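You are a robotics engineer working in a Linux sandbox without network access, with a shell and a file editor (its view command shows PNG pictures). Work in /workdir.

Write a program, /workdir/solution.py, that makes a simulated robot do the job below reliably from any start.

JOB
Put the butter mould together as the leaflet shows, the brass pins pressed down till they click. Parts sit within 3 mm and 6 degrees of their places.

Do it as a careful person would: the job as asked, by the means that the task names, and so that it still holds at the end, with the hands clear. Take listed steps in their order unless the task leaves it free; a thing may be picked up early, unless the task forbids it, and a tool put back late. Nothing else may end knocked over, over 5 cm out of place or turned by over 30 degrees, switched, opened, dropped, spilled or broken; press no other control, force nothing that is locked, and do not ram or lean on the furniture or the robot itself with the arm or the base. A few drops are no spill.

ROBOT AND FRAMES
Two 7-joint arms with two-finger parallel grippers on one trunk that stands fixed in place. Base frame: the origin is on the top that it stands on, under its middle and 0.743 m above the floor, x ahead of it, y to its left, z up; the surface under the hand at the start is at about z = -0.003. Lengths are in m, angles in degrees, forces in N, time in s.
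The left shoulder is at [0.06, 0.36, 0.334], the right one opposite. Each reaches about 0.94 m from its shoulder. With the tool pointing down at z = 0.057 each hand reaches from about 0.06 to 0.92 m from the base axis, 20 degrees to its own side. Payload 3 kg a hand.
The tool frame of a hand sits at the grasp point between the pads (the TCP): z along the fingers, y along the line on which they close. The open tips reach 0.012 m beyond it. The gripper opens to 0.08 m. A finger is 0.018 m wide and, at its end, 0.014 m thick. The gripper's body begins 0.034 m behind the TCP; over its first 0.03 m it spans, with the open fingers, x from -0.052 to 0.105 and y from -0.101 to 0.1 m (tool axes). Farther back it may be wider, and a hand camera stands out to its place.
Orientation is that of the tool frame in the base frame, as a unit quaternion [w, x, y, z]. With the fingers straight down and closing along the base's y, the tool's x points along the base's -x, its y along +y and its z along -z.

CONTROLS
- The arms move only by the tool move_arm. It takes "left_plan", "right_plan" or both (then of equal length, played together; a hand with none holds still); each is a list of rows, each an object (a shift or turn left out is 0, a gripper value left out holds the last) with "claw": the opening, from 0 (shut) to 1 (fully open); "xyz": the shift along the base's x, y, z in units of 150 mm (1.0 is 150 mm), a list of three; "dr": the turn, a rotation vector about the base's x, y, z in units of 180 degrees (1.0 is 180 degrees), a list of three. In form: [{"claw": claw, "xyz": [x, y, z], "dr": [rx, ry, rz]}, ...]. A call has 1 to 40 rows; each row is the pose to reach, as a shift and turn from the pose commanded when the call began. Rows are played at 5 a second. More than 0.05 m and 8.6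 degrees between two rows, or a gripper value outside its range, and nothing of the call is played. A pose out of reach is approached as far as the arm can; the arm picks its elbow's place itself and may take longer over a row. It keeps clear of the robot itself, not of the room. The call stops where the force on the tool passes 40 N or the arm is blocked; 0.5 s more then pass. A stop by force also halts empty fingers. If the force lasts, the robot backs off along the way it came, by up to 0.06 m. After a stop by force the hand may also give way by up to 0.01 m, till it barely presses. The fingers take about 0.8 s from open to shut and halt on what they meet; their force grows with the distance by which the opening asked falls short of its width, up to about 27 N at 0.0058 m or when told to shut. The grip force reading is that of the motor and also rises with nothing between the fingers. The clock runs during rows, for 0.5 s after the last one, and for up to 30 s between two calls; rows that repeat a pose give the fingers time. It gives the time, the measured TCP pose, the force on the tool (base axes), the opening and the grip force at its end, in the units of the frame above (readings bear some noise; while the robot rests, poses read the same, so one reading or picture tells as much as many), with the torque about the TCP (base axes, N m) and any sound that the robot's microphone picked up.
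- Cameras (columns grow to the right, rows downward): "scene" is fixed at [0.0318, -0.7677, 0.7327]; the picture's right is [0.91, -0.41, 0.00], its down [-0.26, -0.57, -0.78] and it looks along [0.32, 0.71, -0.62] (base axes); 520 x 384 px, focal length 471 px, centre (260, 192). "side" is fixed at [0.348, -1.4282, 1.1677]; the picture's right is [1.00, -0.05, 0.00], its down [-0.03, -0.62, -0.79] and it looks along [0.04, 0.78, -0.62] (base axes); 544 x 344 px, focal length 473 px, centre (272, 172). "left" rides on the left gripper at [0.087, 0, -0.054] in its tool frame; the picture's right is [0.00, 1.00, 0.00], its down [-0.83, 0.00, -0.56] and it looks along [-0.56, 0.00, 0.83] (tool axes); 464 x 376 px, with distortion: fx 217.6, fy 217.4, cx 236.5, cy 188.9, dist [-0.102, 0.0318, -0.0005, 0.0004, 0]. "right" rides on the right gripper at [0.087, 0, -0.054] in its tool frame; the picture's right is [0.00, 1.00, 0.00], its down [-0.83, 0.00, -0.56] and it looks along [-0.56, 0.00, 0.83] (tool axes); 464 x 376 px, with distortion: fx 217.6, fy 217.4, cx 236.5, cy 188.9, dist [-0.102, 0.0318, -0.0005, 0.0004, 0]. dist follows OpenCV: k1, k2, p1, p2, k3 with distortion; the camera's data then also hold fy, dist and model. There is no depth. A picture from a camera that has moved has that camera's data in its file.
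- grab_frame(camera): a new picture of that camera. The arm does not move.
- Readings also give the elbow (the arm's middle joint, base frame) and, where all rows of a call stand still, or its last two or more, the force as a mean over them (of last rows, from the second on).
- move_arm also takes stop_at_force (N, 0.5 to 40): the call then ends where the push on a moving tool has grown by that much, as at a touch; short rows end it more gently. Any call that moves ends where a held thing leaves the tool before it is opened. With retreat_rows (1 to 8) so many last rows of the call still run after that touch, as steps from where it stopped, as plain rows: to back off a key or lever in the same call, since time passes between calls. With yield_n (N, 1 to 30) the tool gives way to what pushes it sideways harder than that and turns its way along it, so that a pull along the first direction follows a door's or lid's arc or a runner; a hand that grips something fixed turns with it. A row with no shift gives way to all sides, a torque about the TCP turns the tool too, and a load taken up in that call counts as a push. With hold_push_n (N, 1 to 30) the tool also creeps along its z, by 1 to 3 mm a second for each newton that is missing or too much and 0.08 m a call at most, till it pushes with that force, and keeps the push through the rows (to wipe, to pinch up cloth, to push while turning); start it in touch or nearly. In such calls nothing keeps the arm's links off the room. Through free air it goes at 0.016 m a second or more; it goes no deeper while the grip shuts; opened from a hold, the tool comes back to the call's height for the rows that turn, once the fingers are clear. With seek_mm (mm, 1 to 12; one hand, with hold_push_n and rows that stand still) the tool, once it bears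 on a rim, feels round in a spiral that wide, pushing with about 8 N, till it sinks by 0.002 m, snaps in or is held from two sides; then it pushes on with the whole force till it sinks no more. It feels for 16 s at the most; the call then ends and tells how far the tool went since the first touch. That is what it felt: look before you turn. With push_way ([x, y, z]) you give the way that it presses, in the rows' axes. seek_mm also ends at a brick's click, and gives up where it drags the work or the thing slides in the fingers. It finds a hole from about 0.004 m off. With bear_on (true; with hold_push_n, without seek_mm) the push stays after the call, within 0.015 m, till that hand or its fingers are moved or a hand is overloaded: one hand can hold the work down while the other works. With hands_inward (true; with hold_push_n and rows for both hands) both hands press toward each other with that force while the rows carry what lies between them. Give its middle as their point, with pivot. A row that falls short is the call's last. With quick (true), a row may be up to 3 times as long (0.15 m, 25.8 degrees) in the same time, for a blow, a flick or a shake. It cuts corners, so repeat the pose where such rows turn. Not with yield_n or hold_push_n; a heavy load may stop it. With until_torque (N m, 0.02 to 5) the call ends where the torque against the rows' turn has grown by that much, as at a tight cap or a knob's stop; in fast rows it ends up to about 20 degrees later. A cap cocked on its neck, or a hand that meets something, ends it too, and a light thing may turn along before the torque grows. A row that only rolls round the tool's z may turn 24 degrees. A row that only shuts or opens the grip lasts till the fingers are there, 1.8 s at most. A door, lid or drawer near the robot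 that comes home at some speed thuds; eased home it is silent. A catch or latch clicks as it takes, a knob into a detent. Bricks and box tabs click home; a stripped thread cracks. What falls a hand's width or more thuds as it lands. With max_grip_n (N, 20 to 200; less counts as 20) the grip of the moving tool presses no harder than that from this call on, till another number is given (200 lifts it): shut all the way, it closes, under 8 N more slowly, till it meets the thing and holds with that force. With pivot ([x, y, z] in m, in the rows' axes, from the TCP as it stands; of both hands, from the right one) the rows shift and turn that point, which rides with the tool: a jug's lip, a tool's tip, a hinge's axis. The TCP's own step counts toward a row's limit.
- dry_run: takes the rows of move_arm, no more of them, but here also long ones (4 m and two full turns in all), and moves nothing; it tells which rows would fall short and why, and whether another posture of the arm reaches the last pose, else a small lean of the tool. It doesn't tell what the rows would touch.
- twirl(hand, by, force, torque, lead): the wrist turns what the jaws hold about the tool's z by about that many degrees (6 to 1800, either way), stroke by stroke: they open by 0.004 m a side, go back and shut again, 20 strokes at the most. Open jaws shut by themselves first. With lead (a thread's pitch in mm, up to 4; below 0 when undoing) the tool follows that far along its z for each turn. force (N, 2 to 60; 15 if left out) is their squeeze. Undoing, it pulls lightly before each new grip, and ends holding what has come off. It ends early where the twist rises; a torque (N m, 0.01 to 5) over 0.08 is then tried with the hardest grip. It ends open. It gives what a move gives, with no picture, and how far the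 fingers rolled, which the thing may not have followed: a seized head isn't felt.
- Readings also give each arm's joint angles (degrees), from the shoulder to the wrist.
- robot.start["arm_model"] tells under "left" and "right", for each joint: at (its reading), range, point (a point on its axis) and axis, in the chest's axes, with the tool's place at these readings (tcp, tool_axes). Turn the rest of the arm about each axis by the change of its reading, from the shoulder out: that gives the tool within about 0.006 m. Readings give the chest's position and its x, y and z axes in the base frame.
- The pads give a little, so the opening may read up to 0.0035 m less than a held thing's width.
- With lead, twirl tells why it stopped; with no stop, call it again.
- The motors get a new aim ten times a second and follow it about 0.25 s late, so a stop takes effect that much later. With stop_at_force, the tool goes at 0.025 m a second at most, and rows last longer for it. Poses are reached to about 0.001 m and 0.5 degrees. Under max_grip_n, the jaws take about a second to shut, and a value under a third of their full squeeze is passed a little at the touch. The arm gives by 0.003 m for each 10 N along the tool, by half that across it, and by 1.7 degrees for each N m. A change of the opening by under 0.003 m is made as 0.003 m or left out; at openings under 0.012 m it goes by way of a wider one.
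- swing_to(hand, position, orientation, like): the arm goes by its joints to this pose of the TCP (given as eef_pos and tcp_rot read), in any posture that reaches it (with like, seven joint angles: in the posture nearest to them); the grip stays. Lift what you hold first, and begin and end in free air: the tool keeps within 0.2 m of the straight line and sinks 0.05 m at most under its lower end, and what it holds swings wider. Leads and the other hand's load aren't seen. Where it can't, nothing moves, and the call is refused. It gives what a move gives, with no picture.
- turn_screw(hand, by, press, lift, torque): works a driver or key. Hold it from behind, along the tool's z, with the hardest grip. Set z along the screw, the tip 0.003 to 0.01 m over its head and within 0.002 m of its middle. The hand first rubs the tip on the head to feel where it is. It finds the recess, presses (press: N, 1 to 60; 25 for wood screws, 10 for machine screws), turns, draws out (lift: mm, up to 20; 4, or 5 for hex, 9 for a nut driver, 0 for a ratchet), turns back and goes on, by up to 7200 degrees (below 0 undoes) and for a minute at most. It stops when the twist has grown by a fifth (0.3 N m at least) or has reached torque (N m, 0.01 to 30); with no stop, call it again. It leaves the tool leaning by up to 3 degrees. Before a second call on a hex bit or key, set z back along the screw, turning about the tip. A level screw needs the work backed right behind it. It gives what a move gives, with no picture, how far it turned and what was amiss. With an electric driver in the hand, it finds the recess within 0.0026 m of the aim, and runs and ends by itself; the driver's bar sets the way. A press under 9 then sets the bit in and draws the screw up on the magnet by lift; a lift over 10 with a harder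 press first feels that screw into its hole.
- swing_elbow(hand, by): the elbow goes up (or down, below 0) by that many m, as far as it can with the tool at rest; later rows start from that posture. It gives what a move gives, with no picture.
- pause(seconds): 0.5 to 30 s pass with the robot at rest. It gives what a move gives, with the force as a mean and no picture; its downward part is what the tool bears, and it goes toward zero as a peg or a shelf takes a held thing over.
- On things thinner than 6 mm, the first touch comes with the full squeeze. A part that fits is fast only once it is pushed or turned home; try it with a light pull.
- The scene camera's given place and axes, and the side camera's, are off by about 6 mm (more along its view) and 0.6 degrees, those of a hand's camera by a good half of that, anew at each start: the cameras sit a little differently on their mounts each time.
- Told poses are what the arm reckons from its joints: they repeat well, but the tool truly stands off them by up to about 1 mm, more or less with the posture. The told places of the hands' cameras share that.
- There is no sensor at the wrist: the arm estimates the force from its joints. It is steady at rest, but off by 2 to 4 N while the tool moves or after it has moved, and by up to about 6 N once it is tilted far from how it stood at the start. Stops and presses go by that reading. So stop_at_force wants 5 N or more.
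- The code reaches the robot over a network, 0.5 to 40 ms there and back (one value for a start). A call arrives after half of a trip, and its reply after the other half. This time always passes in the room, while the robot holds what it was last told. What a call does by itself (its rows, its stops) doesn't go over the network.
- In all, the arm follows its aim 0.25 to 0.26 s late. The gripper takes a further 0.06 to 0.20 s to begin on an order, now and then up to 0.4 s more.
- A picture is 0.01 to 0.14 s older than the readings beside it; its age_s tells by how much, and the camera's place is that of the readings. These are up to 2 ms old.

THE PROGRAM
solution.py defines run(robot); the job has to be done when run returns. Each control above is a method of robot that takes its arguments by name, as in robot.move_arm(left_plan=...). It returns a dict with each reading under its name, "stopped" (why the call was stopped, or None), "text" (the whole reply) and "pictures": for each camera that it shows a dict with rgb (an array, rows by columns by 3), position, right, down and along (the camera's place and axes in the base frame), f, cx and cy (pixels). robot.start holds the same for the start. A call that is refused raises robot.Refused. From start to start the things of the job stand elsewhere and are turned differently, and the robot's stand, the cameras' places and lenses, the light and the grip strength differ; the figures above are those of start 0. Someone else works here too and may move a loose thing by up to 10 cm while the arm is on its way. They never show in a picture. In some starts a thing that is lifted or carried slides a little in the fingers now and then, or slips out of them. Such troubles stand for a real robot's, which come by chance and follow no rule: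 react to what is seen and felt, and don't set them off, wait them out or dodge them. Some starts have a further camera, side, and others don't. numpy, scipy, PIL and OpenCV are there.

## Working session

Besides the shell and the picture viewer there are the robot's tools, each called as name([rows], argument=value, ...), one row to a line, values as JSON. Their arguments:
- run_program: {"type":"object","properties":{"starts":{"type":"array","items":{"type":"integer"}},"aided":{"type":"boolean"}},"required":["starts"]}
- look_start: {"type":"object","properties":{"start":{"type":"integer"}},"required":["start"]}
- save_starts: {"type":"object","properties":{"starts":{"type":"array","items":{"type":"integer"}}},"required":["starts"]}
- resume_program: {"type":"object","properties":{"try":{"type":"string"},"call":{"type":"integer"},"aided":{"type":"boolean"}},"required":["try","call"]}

Start 0 reads:
time: 0.0
left_eef_pos: [0.5498, 0.2453, 0.2762]
left_tcp_rot: [0.0, 0.0, 1.0, 0.0]
left_wrist_force: [0.0, 0.0, 0.0]
left_wrist_torque: [0.0, 0.0, 0.0]
left_gripper_width: 0.08
left_grasp_force: 0.1
left_joint angles: [8.2, -3.8, 4.9, 131.8, 0.4, 52.0, 12.8]
left_elbow: [0.1198, 0.344, 0.655]
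right_eef_pos: [0.5883, -0.2376, 0.239]
right_tcp_rot: [0.0, 0.001, 1.0, 0.0]
right_wrist_force: [0.0, 0.0, 0.0]
right_wrist_torque: [0.0, 0.0, 0.0]
right_gripper_width: 0.08
right_grasp_force: 0.0
right_joint angles: [8.2, 5.7, 4.9, 126.2, -0.7, 48.2, 13.7]
right_elbow: [0.1709, -0.3371, 0.6399]
chest position: [-0.0001, 0.0, 0.3339]
chest axes: [[1.0, -0.0003, 0.0], [0.0003, 1.0, 0.0], [0.0, 0.0, 1.0]]
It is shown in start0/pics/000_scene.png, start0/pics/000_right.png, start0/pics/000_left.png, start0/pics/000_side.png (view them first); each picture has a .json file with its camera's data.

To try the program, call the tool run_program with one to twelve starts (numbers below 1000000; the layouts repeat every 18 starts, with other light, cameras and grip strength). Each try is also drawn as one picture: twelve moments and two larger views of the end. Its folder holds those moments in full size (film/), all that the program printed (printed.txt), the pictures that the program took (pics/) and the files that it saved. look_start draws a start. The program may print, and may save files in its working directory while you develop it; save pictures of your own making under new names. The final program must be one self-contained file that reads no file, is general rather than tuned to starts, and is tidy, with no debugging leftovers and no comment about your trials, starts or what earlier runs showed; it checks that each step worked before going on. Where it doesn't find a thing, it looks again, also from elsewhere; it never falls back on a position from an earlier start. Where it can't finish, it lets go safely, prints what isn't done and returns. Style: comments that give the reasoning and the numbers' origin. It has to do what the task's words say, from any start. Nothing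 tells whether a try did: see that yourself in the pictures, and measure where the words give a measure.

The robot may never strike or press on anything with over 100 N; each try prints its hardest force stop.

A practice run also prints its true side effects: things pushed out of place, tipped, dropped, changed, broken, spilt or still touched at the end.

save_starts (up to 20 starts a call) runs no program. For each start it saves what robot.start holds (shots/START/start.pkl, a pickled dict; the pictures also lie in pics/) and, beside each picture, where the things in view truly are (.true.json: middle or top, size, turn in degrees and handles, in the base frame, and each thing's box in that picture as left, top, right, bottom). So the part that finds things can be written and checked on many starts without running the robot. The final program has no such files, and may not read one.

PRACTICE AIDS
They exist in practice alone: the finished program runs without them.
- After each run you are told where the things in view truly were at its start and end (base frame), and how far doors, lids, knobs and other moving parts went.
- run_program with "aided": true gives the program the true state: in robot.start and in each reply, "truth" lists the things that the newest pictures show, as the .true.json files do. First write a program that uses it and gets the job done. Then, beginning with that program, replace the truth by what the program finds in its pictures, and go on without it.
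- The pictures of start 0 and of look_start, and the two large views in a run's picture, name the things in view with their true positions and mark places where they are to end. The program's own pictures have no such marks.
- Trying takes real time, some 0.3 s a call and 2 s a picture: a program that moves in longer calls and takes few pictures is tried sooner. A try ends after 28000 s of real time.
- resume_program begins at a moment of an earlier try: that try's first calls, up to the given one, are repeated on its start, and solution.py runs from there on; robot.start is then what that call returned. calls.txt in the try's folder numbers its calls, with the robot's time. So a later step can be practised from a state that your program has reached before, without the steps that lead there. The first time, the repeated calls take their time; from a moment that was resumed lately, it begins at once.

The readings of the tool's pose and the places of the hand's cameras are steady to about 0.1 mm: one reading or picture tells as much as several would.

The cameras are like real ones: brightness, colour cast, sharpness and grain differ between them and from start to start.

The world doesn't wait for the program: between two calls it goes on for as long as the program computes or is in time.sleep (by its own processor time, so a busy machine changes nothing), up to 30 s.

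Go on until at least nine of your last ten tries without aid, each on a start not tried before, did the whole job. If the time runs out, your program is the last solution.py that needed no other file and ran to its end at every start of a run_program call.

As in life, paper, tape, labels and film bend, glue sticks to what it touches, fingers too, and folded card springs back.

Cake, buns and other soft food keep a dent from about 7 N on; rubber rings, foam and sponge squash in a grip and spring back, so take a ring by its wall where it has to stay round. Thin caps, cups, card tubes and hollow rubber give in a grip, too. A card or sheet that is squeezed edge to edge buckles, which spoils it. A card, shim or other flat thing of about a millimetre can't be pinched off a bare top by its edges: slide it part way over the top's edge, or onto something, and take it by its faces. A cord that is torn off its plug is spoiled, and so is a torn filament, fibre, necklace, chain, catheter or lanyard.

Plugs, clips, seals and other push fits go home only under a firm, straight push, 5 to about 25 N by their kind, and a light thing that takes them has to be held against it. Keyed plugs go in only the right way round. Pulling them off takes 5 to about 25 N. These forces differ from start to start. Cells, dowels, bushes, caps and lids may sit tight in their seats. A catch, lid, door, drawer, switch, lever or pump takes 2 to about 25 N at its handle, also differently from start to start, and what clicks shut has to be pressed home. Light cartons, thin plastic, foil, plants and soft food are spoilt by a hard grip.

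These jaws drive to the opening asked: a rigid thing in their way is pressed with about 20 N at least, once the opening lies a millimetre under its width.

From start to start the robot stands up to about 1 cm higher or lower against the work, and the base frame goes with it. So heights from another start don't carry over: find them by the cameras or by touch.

```bash
cd /workdir; ls -laR . | head -60; for f in start0/pics/*.json; do echo $f; cat $f; echo; done; nproc; python3 -V
```

```text
.:
total 16
drwxr-xr-x  4 agent agent 4096 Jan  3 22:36 .
drwxr-xr-x 22 root  root  4096 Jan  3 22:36 ..
drwxr-xr-x  2 agent agent 4096 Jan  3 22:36 pics
drwxr-xr-x  3 agent agent 4096 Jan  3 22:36 start0

./pics:
total 8
drwxr-xr-x 2 agent agent 4096 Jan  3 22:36 .
drwxr-xr-x 4 agent agent 4096 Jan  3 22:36 ..

./start0:
total 12
drwxr-xr-x 3 agent agent 4096 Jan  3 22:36 .
drwxr-xr-x 4 agent agent 4096 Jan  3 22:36 ..
drwxr-xr-x 2 agent agent 4096 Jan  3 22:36 pics

./start0/pics:
total 1156
drwxr-xr-x 2 agent agent   4096 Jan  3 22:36 .
drwxr-xr-x 3 agent agent   4096 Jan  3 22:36 ..
-rw-r--r-- 1 agent agent    273 Jan  1  1970 000_left.json
-rw-r--r-- 1 agent agent 216953 Jan  1  1970 000_left.png
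-rw-r--r-- 1 agent agent    275 Jan  1  1970 000_right.json
-rw-r--r-- 1 agent agent 244656 Jan  1  1970 000_right.png
-rw-r--r-- 1 agent agent    198 Jan  1  1970 000_scene.json
-rw-r--r-- 1 agent agent 356243 Jan  1  1970 000_scene.png
-rw-r--r-- 1 agent agent    197 Jan  1  1970 000_side.json
-rw-r--r-- 1 agent agent 338596 Jan  1  1970 000_side.png
start0/pics/000_left.json
{"position": [0.4642, 0.2438, 0.3301], "right": [-0.0008, 1.0, 0.0002], "down": [0.8265, 0.0005, 0.5629], "along": [0.5629, 0.0006, -0.8265], "f": 217.6, "cx": 236.5, "cy": 188.9, "fy": 217.4, "dist": [-0.102, 0.0318, -0.0005, 0.0004, 0], "model": "radial", "age_s": 0.036}
start0/pics/000_right.json
{"position": [0.5017, -0.2381, 0.292], "right": [0.0006, 1.0, -0.0001], "down": [0.8268, -0.0004, 0.5625], "along": [0.5625, -0.0004, -0.8268], "f": 217.6, "cx": 236.5, "cy": 188.9, "fy": 217.4, "dist": [-0.102, 0.0318, -0.0005, 0.0004, 0], "model": "radial", "age_s": 0.039}
start0/pics/000_scene.json
{"position": [0.0318, -0.7677, 0.7327], "right": [0.9113, -0.4118, 0.0], "down": [-0.2571, -0.569, -0.7811], "along": [0.3216, 0.7118, -0.6244], "f": 470.9, "cx": 260.0, "cy": 192.0, "age_s": 0.034}
start0/pics/000_side.json
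{"position": [0.348, -1.4282, 1.1677], "right": [0.9985, -0.0543, 0.0], "down": [-0.0336, -0.6184, -0.7851], "along": [0.0426, 0.784, -0.6193], "f": 472.6, "cx": 272.0, "cy": 172.0, "age_s": 0.044}
2
Python 3.13.15
```

View /workdir/start0/pics/000_scene.png

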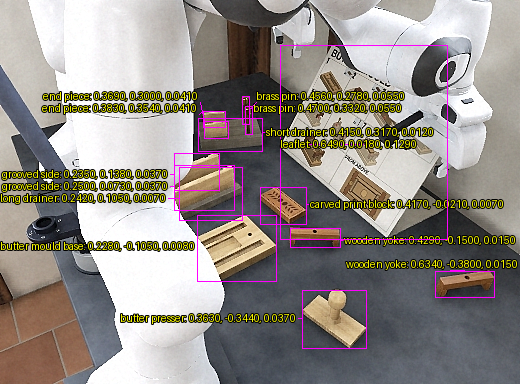

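View /workdir/start0/pics/000_right.png

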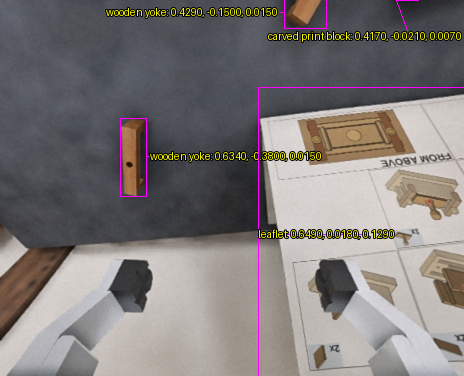

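View /workdir/start0/pics/000_left.png

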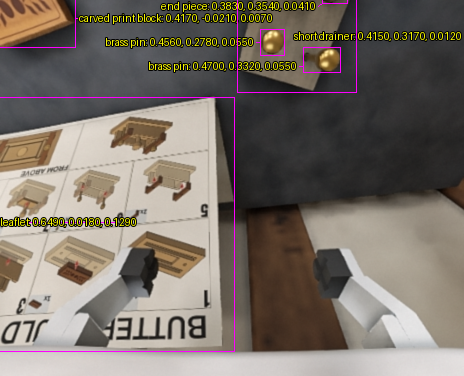

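View /workdir/start0/pics/000_side.png

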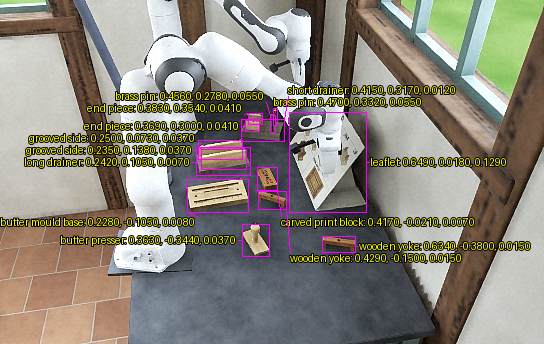

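save_starts(starts=[0,1,2,3,4,5,6,7,8,9,10,11,12,13,14,15,16,17])

```text
shots/0: start.pkl, pics/000_scene.true.json, pics/000_right.true.json, pics/000_left.true.json, pics/000_side.true.json
shots/1: start.pkl, pics/000_scene.true.json, pics/000_right.true.json, pics/000_left.true.json, pics/000_side.true.json
shots/2: start.pkl, pics/000_scene.true.json, pics/000_right.true.json, pics/000_left.true.json, pics/000_side.true.json
shots/3: start.pkl, pics/000_scene.true.json, pics/000_right.true.json, pics/000_left.true.json, pics/000_side.true.json
shots/4: start.pkl, pics/000_scene.true.json, pics/000_right.true.json, pics/000_left.true.json, pics/000_side.true.json
start 5: the simulator could not run this start; take another
shots/6: start.pkl, pics/000_scene.true.json, pics/000_right.true.json, pics/000_left.true.json, pics/000_side.true.json
start 7: the simulator could not run this start; take another
shots/8: start.pkl, pics/000_scene.true.json, pics/000_right.true.json, pics/000_left.true.json, pics/000_side.true.json
shots/9: start.pkl, pics/000_scene.true.json, pics/000_right.true.json, pics/000_left.true.json, pics/000_side.true.json
shots/10: start.pkl, pics/000_scene.true.json, pics/000_right.true.json, pics/000_left.true.json, pics/000_side.true.json
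shots/11: start.pkl, pics/000_scene.true.json, pics/000_right.true.json, pics/000_left.true.json, pics/000_side.true.json
shots/12: start.pkl, pics/000_scene.true.json, pics/000_right.true.json, pics/000_left.true.json, pics/000_side.true.json
shots/13: start.pkl, pics/000_scene.true.json, pics/000_right.true.json, pics/000_left.true.json, pics/000_side.true.json
shots/14: start.pkl, pics/000_scene.true.json, pics/000_right.true.json, pics/000_left.true.json, pics/000_side.true.json
shots/15: start.pkl, pics/000_scene.true.json, pics/000_right.true.json, pics/000_left.true.json, pics/000_side.true.json
shots/16: start.pkl, pics/000_scene.true.json, pics/000_right.true.json, pics/000_left.true.json, pics/000_side.true.json
shots/17: start.pkl, pics/000_scene.true.json, pics/000_right.true.json, pics/000_left.true.json, pics/000_side.true.json
```

look_start(start=1)

```text
time: 0.0
left_eef_pos: [0.5436, 0.1348, 0.2679]
left_tcp_rot: [0.0, 0.0, 1.0, 0.0]
left_wrist_force: [0.0, 0.0, 0.0]
left_wrist_torque: [0.0, 0.0, 0.0]
left_gripper_width: 0.0799
left_grasp_force: 0.0
left_joint angles: [20.3, 1.8, 4.7, 126.4, -0.2, 51.8, 25.1]
left_elbow: [0.144, 0.3219, 0.647]
right_eef_pos: [0.5212, -0.3697, 0.2932]
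right_tcp_rot: [0.0, 0.0, 1.0, 0.0]
right_wrist_force: [0.0, 0.0, 0.0]
right_wrist_torque: [0.0, 0.0, 0.0]
right_gripper_width: 0.0799
right_grasp_force: 0.1
right_joint angles: [-2.3, -12.0, 1.0, 138.2, 0.3, 53.8, -1.4]
right_elbow: [0.0751, -0.3589, 0.66]
chest position: [0.0, -0.0001, 0.3339]
chest axes: [[1.0, -0.0001, 0.0], [0.0001, 1.0, 0.0], [0.0, 0.0, 1.0]]
pictures: runs/002_start1/pics/000_scene.png, runs/002_start1/pics/000_right.png, runs/002_start1/pics/000_left.png, runs/002_start1/pics/000_side.png
```

```bash
cd /workdir; cat shots/0/pics/000_scene.true.json; echo; python3 -c "
import pickle
d=pickle.load(open('shots/0/start.pkl','rb'))
for k,v in d.items():
    if k=='pictures':
        for c,p in v.items(): print(c,{a:(b if a!='rgb' else b.shape) for a,b in p.items()})
    else: print(k,repr(v))
"
```

```text
{"time_s": 0.0, "things": [{"name": "butter mould base", "centre": [0.228, -0.105, 0.008], "size": [0.21, 0.116, 0.022], "yaw": -169.0, "tilt": 0, "foot_top_z": [-0.003, 0.019], "box": [197, 215, 276, 281]}, {"name": "carved print block", "centre": [0.417, -0.021, 0.007], "size": [0.108, 0.05, 0.022], "yaw": -76.0, "tilt": 0, "foot_top_z": [-0.003, 0.018], "box": [260, 187, 306, 224]}, {"name": "grooved side", "centre": [0.235, 0.138, 0.037], "size": [0.176, 0.014, 0.064], "yaw": 13.0, "tilt": 0, "foot_top_z": [0.005, 0.069], "box": [174, 153, 219, 190]}, {"name": "end piece", "centre": [0.383, 0.354, 0.041], "size": [0.01, 0.061, 0.056], "yaw": -104.0, "tilt": 0, "foot_top_z": [0.013, 0.069], "box": [203, 111, 225, 127]}, {"name": "wooden yoke", "centre": [0.429, -0.15, 0.015], "size": [0.018, 0.104, 0.036], "yaw": 63.0, "tilt": 0, "foot_top_z": [-0.003, 0.033], "box": [290, 228, 340, 247]}, {"name": "grooved side", "centre": [0.25, 0.073, 0.037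], "size": [0.176, 0.014, 0.064], "yaw": 13.0, "tilt": 0, "foot_top_z": [0.005, 0.069], "box": [174, 165, 234, 210]}, {"name": "end piece", "centre": [0.369, 0.3, 0.041], "size": [0.01, 0.061, 0.056], "yaw": -104.0, "tilt": 0, "foot_top_z": [0.013, 0.069], "box": [204, 121, 228, 138]}, {"name": "wooden yoke", "centre": [0.634, -0.38, 0.015], "size": [0.018, 0.104, 0.036], "yaw": -104.0, "tilt": 0, "foot_top_z": [-0.003, 0.033], "box": [435, 271, 494, 297]}, {"name": "butter presser", "centre": [0.363, -0.344, 0.037], "size": [0.107, 0.049, 0.08], "yaw": -67.0, "tilt": 0, "foot_top_z": [-0.003, 0.077], "box": [302, 290, 366, 348]}, {"name": "brass pin", "centre": [0.47, 0.332, 0.055], "size": [0.02, 0.02, 0.106], "yaw": -104.0, "tilt": 0, "foot_top_z": [0.003, 0.108], "box": [242, 96, 249, 124]}, {"name": "brass pin", "centre": [0.456, 0.278, 0.055], "size": [0.02, 0.02, 0.106], "yaw": -104.0, "tilt": 0, "foot_top_z": [0.003, 0.108], "box": [245, 106, 252, 134]}, {"name": "leaflet", "centre": [0.649, 0.018, 0.129], "size": [0.42, 0.193, 0.265], "yaw": -82.0, "tilt": 0, "foot_top_z": [-0.003, 0.262], "box": [280, 45, 447, 239]}, {"name": "short drainer", "centre": [0.415, 0.317, 0.012], "size": [0.104, 0.17, 0.03], "yaw": -104.0, "tilt": 0, "foot_top_z": [-0.003, 0.027], "box": [198, 118, 262, 151]}, {"name": "long drainer", "centre": [0.242, 0.105, 0.007], "size": [0.116, 0.2, 0.02], "yaw": -77.0, "tilt": 0, "foot_top_z": [-0.003, 0.017], "box": [179, 167, 242, 220]}]}
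stopped None
text 'time: 0.0\nleft_eef_pos: [0.5498, 0.2453, 0.2762]\nleft_tcp_rot: [0.0, 0.0, 1.0, 0.0]\nleft_wrist_force: [0.0, 0.0, 0.0]\nleft_wrist_torque: [0.0, 0.0, 0.0]\nleft_gripper_width: 0.08\nleft_grasp_force: 0.1\nleft_joint angles: [8.2, -3.8, 4.9, 131.8, 0.4, 52.0, 12.8]\nleft_elbow: [0.1198, 0.344, 0.655]\nright_eef_pos: [0.5883, -0.2376, 0.239]\nright_tcp_rot: [0.0, 0.001, 1.0, 0.0]\nright_wrist_force: [0.0, 0.0, 0.0]\nright_wrist_torque: [0.0, 0.0, 0.0]\nright_gripper_width: 0.08\nright_grasp_force: 0.0\nright_joint angles: [8.2, 5.7, 4.9, 126.2, -0.7, 48.2, 13.7]\nright_elbow: [0.1709, -0.3371, 0.6399]\nchest position: [-0.0001, 0.0, 0.3339]\nchest axes: [[1.0, -0.0003, 0.0], [0.0003, 1.0, 0.0], [0.0, 0.0, 1.0]]'
time 0.0
left_eef_pos [0.5498, 0.2453, 0.2762]
left_tcp_rot [0.0, 0.0, 1.0, 0.0]
left_wrist_force [0.0, 0.0, 0.0]
left_wrist_torque [0.0, 0.0, 0.0]
left_gripper_width 0.08
left_grasp_force 0.1
left_joint angles [8.2, -3.8, 4.9, 131.8, 0.4, 52.0, 12.8]
left_elbow [0.1198, 0.344, 0.655]
right_eef_pos [0.5883, -0.2376, 0.239]
right_tcp_rot [0.0, 0.001, 1.0, 0.0]
right_wrist_force [0.0, 0.0, 0.0]
right_wrist_torque [0.0, 0.0, 0.0]
right_gripper_width 0.08
right_grasp_force 0.0
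right_joint angles [8.2, 5.7, 4.9, 126.2, -0.7, 48.2, 13.7]
right_elbow [0.1709, -0.3371, 0.6399]
chest position [-0.0001, 0.0, 0.3339]
chest axes [[1.0, -0.0003, 0.0], [0.0003, 1.0, 0.0], [0.0, 0.0, 1.0]]
scene {'position': array([ 0.0318, -0.7677,  0.7327]), 'right': array([ 0.9113, -0.4118,  0.    ]), 'down': array([-0.2571, -0.569 , -0.7811]), 'along': array([ 0.3216,  0.7118, -0.6244]), 'f': 470.9, 'cx': 260.0, 'cy': 192.0, 'age_s': 0.034, 'rgb': (384, 520, 3)}
right {'position': array([ 0.5017, -0.2381,  0.292 ]), 'right': array([ 6.e-04,  1.e+00, -1.e-04]), 'down': array([ 8.268e-01, -4.000e-04,  5.625e-01]), 'along': array([ 5.625e-01, -4.000e-04, -8.268e-01]), 'f': 217.6, 'cx': 236.5, 'cy': 188.9, 'fy': 217.4, 'dist': array([-0.102 ,  0.0318, -0.0005,  0.0004,  0.    ]), 'model': 'radial', 'age_s': 0.039, 'rgb': (376, 464, 3)}
left {'position': array([0.4642, 0.2438, 0.3301]), 'right': array([-8.e-04,  1.e+00,  2.e-04]), 'down': array([8.265e-01, 5.000e-04, 5.629e-01]), 'along': array([ 5.629e-01,  6.000e-04, -8.265e-01]), 'f': 217.6, 'cx': 236.5, 'cy': 188.9, 'fy': 217.4, 'dist': array([-0.102 ,  0.0318, -0.0005,  0.0004,  0.    ]), 'model': 'radial', 'age_s': 0.036, 'rgb': (376, 464, 3)}
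side {'position': array([ 0.348 , -1.4282,  1.1677]), 'right': array([ 0.9985, -0.0543,  0.    ]), 'down': array([-0.0336, -0.6184, -0.7851]), 'along': array([ 0.0426,  0.784 , -0.6193]), 'f': 472.6, 'cx': 272.0, 'cy': 172.0, 'age_s': 0.044, 'rgb': (344, 544, 3)}
arm_model {'left': {'at': [8.18, -3.78, 4.94, 131.79, 0.43, 51.95, 12.84], 'range': [[-164.0, 164.0], [-99.0, 99.0], [-164.0, 164.0], [6.0, 174.0], [-164.0, 164.0], [-33.0, 179.0], [-209.0, 119.0]], 'point': [[0.06, 0.36, 0.0], [0.06, 0.36, 0.0], [0.0394, 0.363, 0.3153], [0.1195, 0.3443, 0.3208], [0.4639, 0.2651, 0.1492], [0.4639, 0.2651, 0.1492], [0.5497, 0.2455, 0.0423]], 'axis': [[0.0, 0.0, -1.0], [0.1423, 0.9898, 0.0], [0.0653, -0.0094, -0.9978], [0.2268, 0.9739, 0.0057], [-0.768, 0.1752, 0.616], [0.2223, 0.975, -0.0002], [-0.0004, 0.0003, 1.0]], 'slides': [False, False, False, False, False, False, False], 'tcp': [0.5498, 0.2455, -0.0577], 'tool_axes': [[-1.0, 0.0001, -0.0004], [0.0001, 1.0, -0.0003], [0.0004, -0.0003, -1.0]]}, 'right': {'at': [8.2, 5.66, 4.93, 126.17, -0.68, 48.21, 13.65], 'range': [[-164.0, 164.0], [-99.0, 99.0], [-164.0, 164.0], [6.0, 174.0], [-164.0, 164.0], [-33.0, 179.0], [-209.0, 119.0]], 'point': [[0.06, -0.36, 0.0], [0.06, -0.36, 0.0], [0.0908, -0.3556, 0.3145], [0.1708, -0.3369, 0.3064], [0.5028, -0.2579, 0.1119], [0.5028, -0.2579, 0.1119], [0.5883, -0.2373, 0.0049]], 'axis': [[0.0, 0.0, 1.0], [-0.1426, 0.9898, 0.0], [0.0976, 0.0141, 0.9951], [-0.2267, 0.9739, 0.0085], [0.7247, 0.1745, -0.6666], [-0.2345, 0.9721, -0.0004], [-0.0002, -0.0005, -1.0]], 'slides': [False, False, False, False, False, False, False], 'tcp': [0.5883, -0.2374, -0.0951], 'tool_axes': [[-1.0, 0.0016, 0.0002], [0.0016, 1.0, -0.0005], [-0.0002, -0.0005, -1.0]]}}
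```

View /workdir/runs/002_start1/pics/000_scene.png

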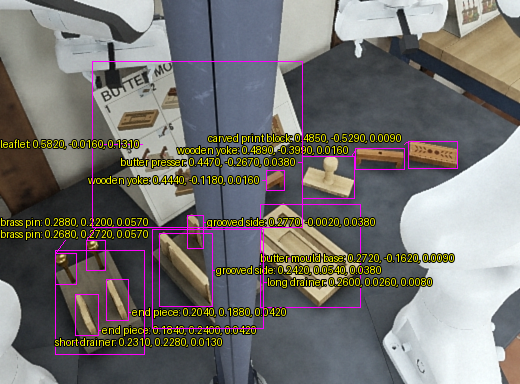

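```bash
cd /workdir; mkdir -p dev; cat > dev/lay.py <<'E'
import json,glob,pickle,numpy as np,cv2,os,sys
from PIL import Image
ss=sorted(int(x) for x in os.listdir('shots') if os.path.exists(f'shots/{x}/start.pkl'))
for s in ss:
    d=pickle.load(open(f'shots/{s}/start.pkl','rb'))
    th={}
    for f in glob.glob(f'shots/{s}/pics/*.true.json'):
        for t in json.load(open(f))['things']:
            th[(t['name'],tuple(t['centre']))]=t
    print('==',s,d['left_eef_pos'],d['right_eef_pos'],d['pictures']['scene']['position'],list(d['pictures']), [ (p['rgb'].shape,p['f']) for p in d['pictures'].values()])
    for k in sorted(th):
        t=th[k]; print('  ',t['name'],t['centre'],t['size'],t['yaw'],t['tilt'],t['foot_top_z'],{a:b for a,b in t.items() if a not in('name','centre','size','yaw','tilt','foot_top_z','box')})
E
python3 dev/lay.py > dev/lay.txt; head -75 dev/lay.txt; grep == dev/lay.txt
```

```text
== 0 [0.5498, 0.2453, 0.2762] [0.5883, -0.2376, 0.239] [ 0.0318 -0.7677  0.7327] ['scene', 'right', 'left', 'side'] [((384, 520, 3), 470.9), ((376, 464, 3), 217.6), ((376, 464, 3), 217.6), ((344, 544, 3), 472.6)]
   brass pin [0.456, 0.278, 0.055] [0.02, 0.02, 0.106] -104.0 0 [0.003, 0.108] {}
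   brass pin [0.47, 0.332, 0.055] [0.02, 0.02, 0.106] -104.0 0 [0.003, 0.108] {}
   butter mould base [0.228, -0.105, 0.008] [0.21, 0.116, 0.022] -169.0 0 [-0.003, 0.019] {}
   butter presser [0.363, -0.344, 0.037] [0.107, 0.049, 0.08] -67.0 0 [-0.003, 0.077] {}
   carved print block [0.417, -0.021, 0.007] [0.108, 0.05, 0.022] -76.0 0 [-0.003, 0.018] {}
   end piece [0.369, 0.3, 0.041] [0.01, 0.061, 0.056] -104.0 0 [0.013, 0.069] {}
   end piece [0.383, 0.354, 0.041] [0.01, 0.061, 0.056] -104.0 0 [0.013, 0.069] {}
   grooved side [0.235, 0.138, 0.037] [0.176, 0.014, 0.064] 13.0 0 [0.005, 0.069] {}
   grooved side [0.25, 0.073, 0.037] [0.176, 0.014, 0.064] 13.0 0 [0.005, 0.069] {}
   leaflet [0.649, 0.018, 0.129] [0.42, 0.193, 0.265] -82.0 0 [-0.003, 0.262] {}
   long drainer [0.242, 0.105, 0.007] [0.116, 0.2, 0.02] -77.0 0 [-0.003, 0.017] {}
   short drainer [0.415, 0.317, 0.012] [0.104, 0.17, 0.03] -104.0 0 [-0.003, 0.027] {}
   wooden yoke [0.429, -0.15, 0.015] [0.018, 0.104, 0.036] 63.0 0 [-0.003, 0.033] {}
   wooden yoke [0.634, -0.38, 0.015] [0.018, 0.104, 0.036] -104.0 0 [-0.003, 0.033] {}
== 1 [0.5436, 0.1348, 0.2679] [0.5212, -0.3697, 0.2932] [-0.2805  0.013   0.8457] ['scene', 'right', 'left', 'side'] [((384, 520, 3), 507.1), ((376, 464, 3), 217.6), ((376, 464, 3), 217.6), ((344, 544, 3), 325.9)]
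   brass pin [0.268, 0.272, 0.057] [0.02, 0.02, 0.106] -69.0 0 [0.004, 0.11] {}
   brass pin [0.288, 0.22, 0.057] [0.02, 0.02, 0.106] -69.0 0 [0.004, 0.11] {}
   butter mould base [0.272, -0.162, 0.009] [0.21, 0.116, 0.022] 34.0 0 [-0.002, 0.02] {}
   butter presser [0.447, -0.267, 0.038] [0.107, 0.049, 0.08] 57.0 0 [-0.002, 0.078] {}
   carved print block [0.485, -0.529, 0.009] [0.108, 0.05, 0.022] -115.0 0 [-0.002, 0.02] {}
   end piece [0.184, 0.24, 0.042] [0.01, 0.061, 0.056] -69.0 0 [0.014, 0.07] {}
   end piece [0.204, 0.188, 0.042] [0.01, 0.061, 0.056] -69.0 0 [0.014, 0.07] {}
   grooved side [0.242, 0.054, 0.038] [0.176, 0.014, 0.064] 32.0 0 [0.006, 0.07] {}
   grooved side [0.277, -0.002, 0.038] [0.176, 0.014, 0.064] 32.0 0 [0.006, 0.07] {}
   leaflet [0.582, -0.016, 0.131] [0.42, 0.193, 0.265] -58.0 0 [-0.002, 0.263] {}
   long drainer [0.26, 0.026, 0.008] [0.116, 0.2, 0.02] -58.0 0 [-0.002, 0.018] {}
   short drainer [0.231, 0.228, 0.013] [0.104, 0.17, 0.03] -69.0 0 [-0.002, 0.028] {}
   wooden yoke [0.444, -0.118, 0.016] [0.018, 0.104, 0.036] 27.0 0 [-0.002, 0.034] {}
   wooden yoke [0.489, -0.399, 0.016] [0.018, 0.104, 0.036] -17.0 0 [-0.002, 0.034] {}
== 2 [0.6355, 0.2351, 0.3337] [0.5571, -0.3095, 0.3389] [ 0.1637 -0.7905  0.7381] ['scene', 'right', 'left', 'side'] [((384, 520, 3), 364.6), ((376, 464, 3), 217.6), ((376, 464, 3), 217.6), ((344, 544, 3), 472.6)]
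   brass pin [0.44, 0.291, 0.051] [0.02, 0.02, 0.106] -91.0 0 [-0.002, 0.104] {}
   brass pin [0.441, 0.347, 0.051] [0.02, 0.02, 0.106] -91.0 0 [-0.002, 0.104] {}
   butter mould base [0.38, -0.051, 0.003] [0.21, 0.116, 0.022] -139.0 0 [-0.008, 0.014] {}
   butter presser [0.401, -0.305, 0.032] [0.107, 0.049, 0.08] -87.0 0 [-0.008, 0.072] {}
   carved print block [0.292, -0.275, 0.003] [0.108, 0.05, 0.022] -103.0 0 [-0.008, 0.014] {}
   end piece [0.35, 0.292, 0.036] [0.01, 0.061, 0.056] -91.0 0 [0.008, 0.064] {}
   end piece [0.351, 0.348, 0.036] [0.01, 0.061, 0.056] -91.0 0 [0.008, 0.064] {}
   grooved side [0.358, 0.171, 0.032] [0.176, 0.014, 0.064] 6.0 0 [0.0, 0.064] {}
   grooved side [0.365, 0.105, 0.032] [0.176, 0.014, 0.064] 6.0 0 [0.0, 0.064] {}
   leaflet [0.612, 0.041, 0.125] [0.42, 0.193, 0.265] -85.0 0 [-0.008, 0.258] {}
   long drainer [0.362, 0.138, 0.002] [0.116, 0.2, 0.02] -84.0 0 [-0.008, 0.012] {}
   short drainer [0.391, 0.32, 0.007] [0.104, 0.17, 0.03] -91.0 0 [-0.008, 0.022] {}
   wooden yoke [0.45, -0.507, 0.01] [0.018, 0.104, 0.036] -48.0 0 [-0.008, 0.028] {}
   wooden yoke [0.514, -0.253, 0.01] [0.018, 0.104, 0.036] 92.0 0 [-0.008, 0.028] {}
== 3 [0.3789, 0.5788, 0.3007] [0.5567, 0.0583, 0.3402] [-0.0607 -0.2359  0.8259] ['scene', 'right', 'left', 'side'] [((384, 520, 3), 392.6), ((376, 464, 3), 217.6), ((376, 464, 3), 217.6), ((344, 544, 3), 371.1)]
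   brass pin [0.563, 0.605, 0.049] [0.02, 0.02, 0.106] -81.0 0 [-0.004, 0.102] {}
   brass pin [0.572, 0.55, 0.049] [0.02, 0.02, 0.106] -81.0 0 [-0.004, 0.102] {}
   butter mould base [0.275, 0.206, 0.001] [0.21, 0.116, 0.022] -63.0 0 [-0.01, 0.012] {}
   butter presser [0.473, 0.231, 0.03] [0.107, 0.049, 0.08] -137.0 0 [-0.01, 0.07] {}
   carved print block [0.389, -0.039, 0.001] [0.108, 0.05, 0.022] 164.0 0 [-0.01, 0.012] {}
   end piece [0.475, 0.591, 0.034] [0.01, 0.061, 0.056] -81.0 0 [0.006, 0.062] {}
   end piece [0.483, 0.536, 0.034] [0.01, 0.061, 0.056] -81.0 0 [0.006, 0.062] {}
   grooved side [0.369, 0.388, 0.03] [0.176, 0.014, 0.064] -8.0 0 [-0.002, 0.062] {}
   grooved side [0.379, 0.454, 0.03] [0.176, 0.014, 0.064] -8.0 0 [-0.002, 0.062] {}
   leaflet [0.68, 0.162, 0.123] [0.42, 0.193, 0.265] -97.0 0 [-0.01, 0.256] {}
   long drainer [0.374, 0.421, 0.0] [0.116, 0.2, 0.02] -98.0 0 [-0.01, 0.01] {}
   short drainer [0.518, 0.57, 0.005] [0.104, 0.17, 0.03] -81.0 0 [-0.01, 0.02] {}
   wooden yoke [0.312, -0.152, 0.008] [0.018, 0.104, 0.036] -107.0 0 [-0.01, 0.026] {}
   wooden yoke [0.427, 0.071, 0.008] [0.018, 0.104, 0.036] -37.0 0 [-0.01, 0.026] {}
== 4 [0.3403, 0.4375, 0.3058] [0.5384, 0.0166, 0.2714] [-0.1874 -0.1705  0.8192] ['scene', 'right', 'left', 'side'] [((384, 520, 3), 527.5), ((376, 464, 3), 217.6), ((376, 464, 3), 217.6), ((344, 544, 3), 368.7)]
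   brass pin [0.392, 0.526, 0.052] [0.02, 0.02, 0.106] -121.0 0 [-0.001, 0.105] {}
   brass pin [0.421, 0.574, 0.052] [0.02, 0.02, 0.106] -121.0 0 [-0.001, 0.105] {}
   butter mould base [0.359, 0.209, 0.004] [0.21, 0.116, 0.022] -96.0 0 [-0.007, 0.015] {}
   butter presser [0.478, 0.15, 0.033] [0.107, 0.049, 0.08] 71.0 0 [-0.007, 0.073] {}
   carved print block [0.289, 0.011, 0.004] [0.108, 0.05, 0.022] -70.0 0 [-0.007, 0.015] {}
   end piece [0.315, 0.572, 0.037] [0.01, 0.061, 0.056] -121.0 0 [0.009, 0.065] {}
   end piece [0.344, 0.62, 0.037] [0.01, 0.061, 0.056] -121.0 0 [0.009, 0.065] {}
   grooved side [0.435, 0.363, 0.033] [0.176, 0.014, 0.064] -1.0 0 [0.001, 0.065] {}
   grooved side [0.435, 0.429, 0.033] [0.176, 0.014, 0.064] -1.0 0 [0.001, 0.065] {}
   leaflet [0.659, 0.152, 0.126] [0.42, 0.193, 0.265] -94.0 0 [-0.007, 0.258] {}
   long drainer [0.435, 0.396, 0.003] [0.116, 0.2, 0.02] -91.0 0 [-0.007, 0.013] {}
   short drainer [0.363, 0.576, 0.008] [0.104, 0.17, 0.03] -121.0 0 [-0.007, 0.023] {}
   wooden yoke [0.439, -0.004, 0.011] [0.018, 0.104, 0.036] 66.0 0 [-0.007, 0.029] {}
   wooden yoke [0.46, -0.153, 0.011] [0.018, 0.104, 0.036] 52.0 0 [-0.007, 0.029] {}
== 0 [0.5498, 0.2453, 0.2762] [0.5883, -0.2376, 0.239] [ 0.0318 -0.7677  0.7327] ['scene', 'right', 'left', 'side'] [((384, 520, 3), 470.9), ((376, 464, 3), 217.6), ((376, 464, 3), 217.6), ((344, 544, 3), 472.6)]
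== 1 [0.5436, 0.1348, 0.2679] [0.5212, -0.3697, 0.2932] [-0.2805  0.013   0.8457] ['scene', 'right', 'left', 'side'] [((384, 520, 3), 507.1), ((376, 464, 3), 217.6), ((376, 464, 3), 217.6), ((344, 544, 3), 325.9)]
== 2 [0.6355, 0.2351, 0.3337] [0.5571, -0.3095, 0.3389] [ 0.1637 -0.7905  0.7381] ['scene', 'right', 'left', 'side'] [((384, 520, 3), 364.6), ((376, 464, 3), 217.6), ((376, 464, 3), 217.6), ((344, 544, 3), 472.6)]
== 3 [0.3789, 0.5788, 0.3007] [0.5567, 0.0583, 0.3402] [-0.0607 -0.2359  0.8259] ['scene', 'right', 'left', 'side'] [((384, 520, 3), 392.6), ((376, 464, 3), 217.6), ((376, 464, 3), 217.6), ((344, 544, 3), 371.1)]
== 4 [0.3403, 0.4375, 0.3058] [0.5384, 0.0166, 0.2714] [-0.1874 -0.1705  0.8192] ['scene', 'right', 'left', 'side'] [((384, 520, 3), 527.5), ((376, 464, 3), 217.6), ((376, 464, 3), 217.6), ((344, 544, 3), 368.7)]
== 6 [0.5513, 0.0988, 0.2801] [0.511, -0.4232, 0.3312] [ 0.2274 -0.8966  0.6223] ['scene', 'right', 'left', 'side'] [((384, 520, 3), 439.9), ((376, 464, 3), 217.6), ((376, 464, 3), 217.6), ((344, 544, 3), 317.6)]
== 8 [0.4809, 0.0654, 0.2381] [0.4843, -0.2508, 0.2909] [-0.1266  0.1696  0.9022] ['scene', 'right', 'left', 'side'] [((384, 520, 3), 443.1), ((376, 464, 3), 217.6), ((376, 464, 3), 217.6), ((344, 544, 3), 377.9)]
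== 9 [0.6163, 0.0073, 0.2413] [0.5296, -0.4132, 0.2396] [ 0.0654 -0.8531  0.7602] ['scene', 'right', 'left', 'side'] [((384, 520, 3), 393.3), ((376, 464, 3), 217.6), ((376, 464, 3), 217.6), ((344, 544, 3), 458.7)]
== 10 [0.3738, 0.4592, 0.2833] [0.5894, 0.0054, 0.3267] [-0.0685 -0.2293  0.9207] ['scene', 'right', 'left', 'side'] [((384, 520, 3), 453.0), ((376, 464, 3), 217.6), ((376, 464, 3), 217.6), ((344, 544, 3), 370.7)]
== 11 [0.4849, -0.0184, 0.2464] [0.3873, -0.4856, 0.3372] [ 0.0783 -1.1116  0.6827] ['scene', 'right', 'left', 'side'] [((384, 520, 3), 434.0), ((376, 464, 3), 217.6), ((376, 464, 3), 217.6), ((344, 544, 3), 472.6)]
== 12 [0.5172, 0.2136, 0.2899] [0.5993, -0.3088, 0.3401] [ 0.4418 -0.7971  0.8065] ['scene', 'right', 'left', 'side'] [((384, 520, 3), 339.0), ((376, 464, 3), 217.6), ((376, 464, 3), 217.6), ((344, 544, 3), 472.6)]
== 13 [0.3994, 0.5397, 0.2512] [0.5269, 0.0424, 0.3312] [-0.1227 -0.2199  0.8983] ['scene', 'right', 'left', 'side'] [((384, 520, 3), 449.9), ((376, 464, 3), 217.6), ((376, 464, 3), 217.6), ((344, 544, 3), 347.1)]
== 14 [0.5602, -0.052, 0.2447] [0.4577, -0.4919, 0.2981] [-0.0205 -0.7408  0.8136] ['scene', 'right', 'left', 'side'] [((384, 520, 3), 428.1), ((376, 464, 3), 217.6), ((376, 464, 3), 217.6), ((344, 544, 3), 382.1)]
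== 15 [0.5118, -0.0616, 0.3386] [0.3991, -0.5403, 0.3045] [-0.4803 -1.2961  1.2633] ['scene', 'right', 'left', 'side'] [((384, 520, 3), 527.5), ((376, 464, 3), 217.6), ((376, 464, 3), 217.6), ((344, 544, 3), 305.8)]
== 16 [0.0693, 0.7795, 0.3389] [0.5602, 0.0497, 0.2379] [-0.1038  0.0315  0.8867] ['scene', 'right', 'left', 'side'] [((384, 520, 3), 265.1), ((376, 464, 3), 217.6), ((376, 464, 3), 217.6), ((344, 544, 3), 381.5)]
== 17 [0.353, 0.5155, 0.3223] [0.5405, 0.0653, 0.2857] [0.6334 0.6963 0.8664] ['scene', 'right', 'left', 'side'] [((384, 520, 3), 453.6), ((376, 464, 3), 217.6), ((376, 464, 3), 217.6), ((344, 544, 3), 440.8)]
```

```bash
cd /workdir; python3 -c "
import pickle,os,numpy as np,cv2
from PIL import Image
ss=sorted(int(x) for x in os.listdir('shots') if os.path.exists(f'shots/{x}/start.pkl'))
ims=[]
for s in ss:
    d=pickle.load(open(f'shots/{s}/start.pkl','rb'))
    im=cv2.resize(d['pictures']['scene']['rgb'],(480,360)); cv2.putText(im,str(s),(5,25),0,1,(255,0,0),2); ims.append(im)
Image.fromarray(np.vstack([np.hstack(ims[i:i+4]) for i in range(0,16,4)])).save('dev/all_scene.png')
"; pip list 2>/dev/null; which gcc g++ cc
```

```text
which: no gcc in (/usr/local/sbin:/usr/local/bin:/usr/sbin:/usr/bin:/sbin:/bin)
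which: no g++ in (/usr/local/sbin:/usr/local/bin:/usr/sbin:/usr/bin:/sbin:/bin)
which: no cc in (/usr/local/sbin:/usr/local/bin:/usr/sbin:/usr/bin:/sbin:/bin)
```

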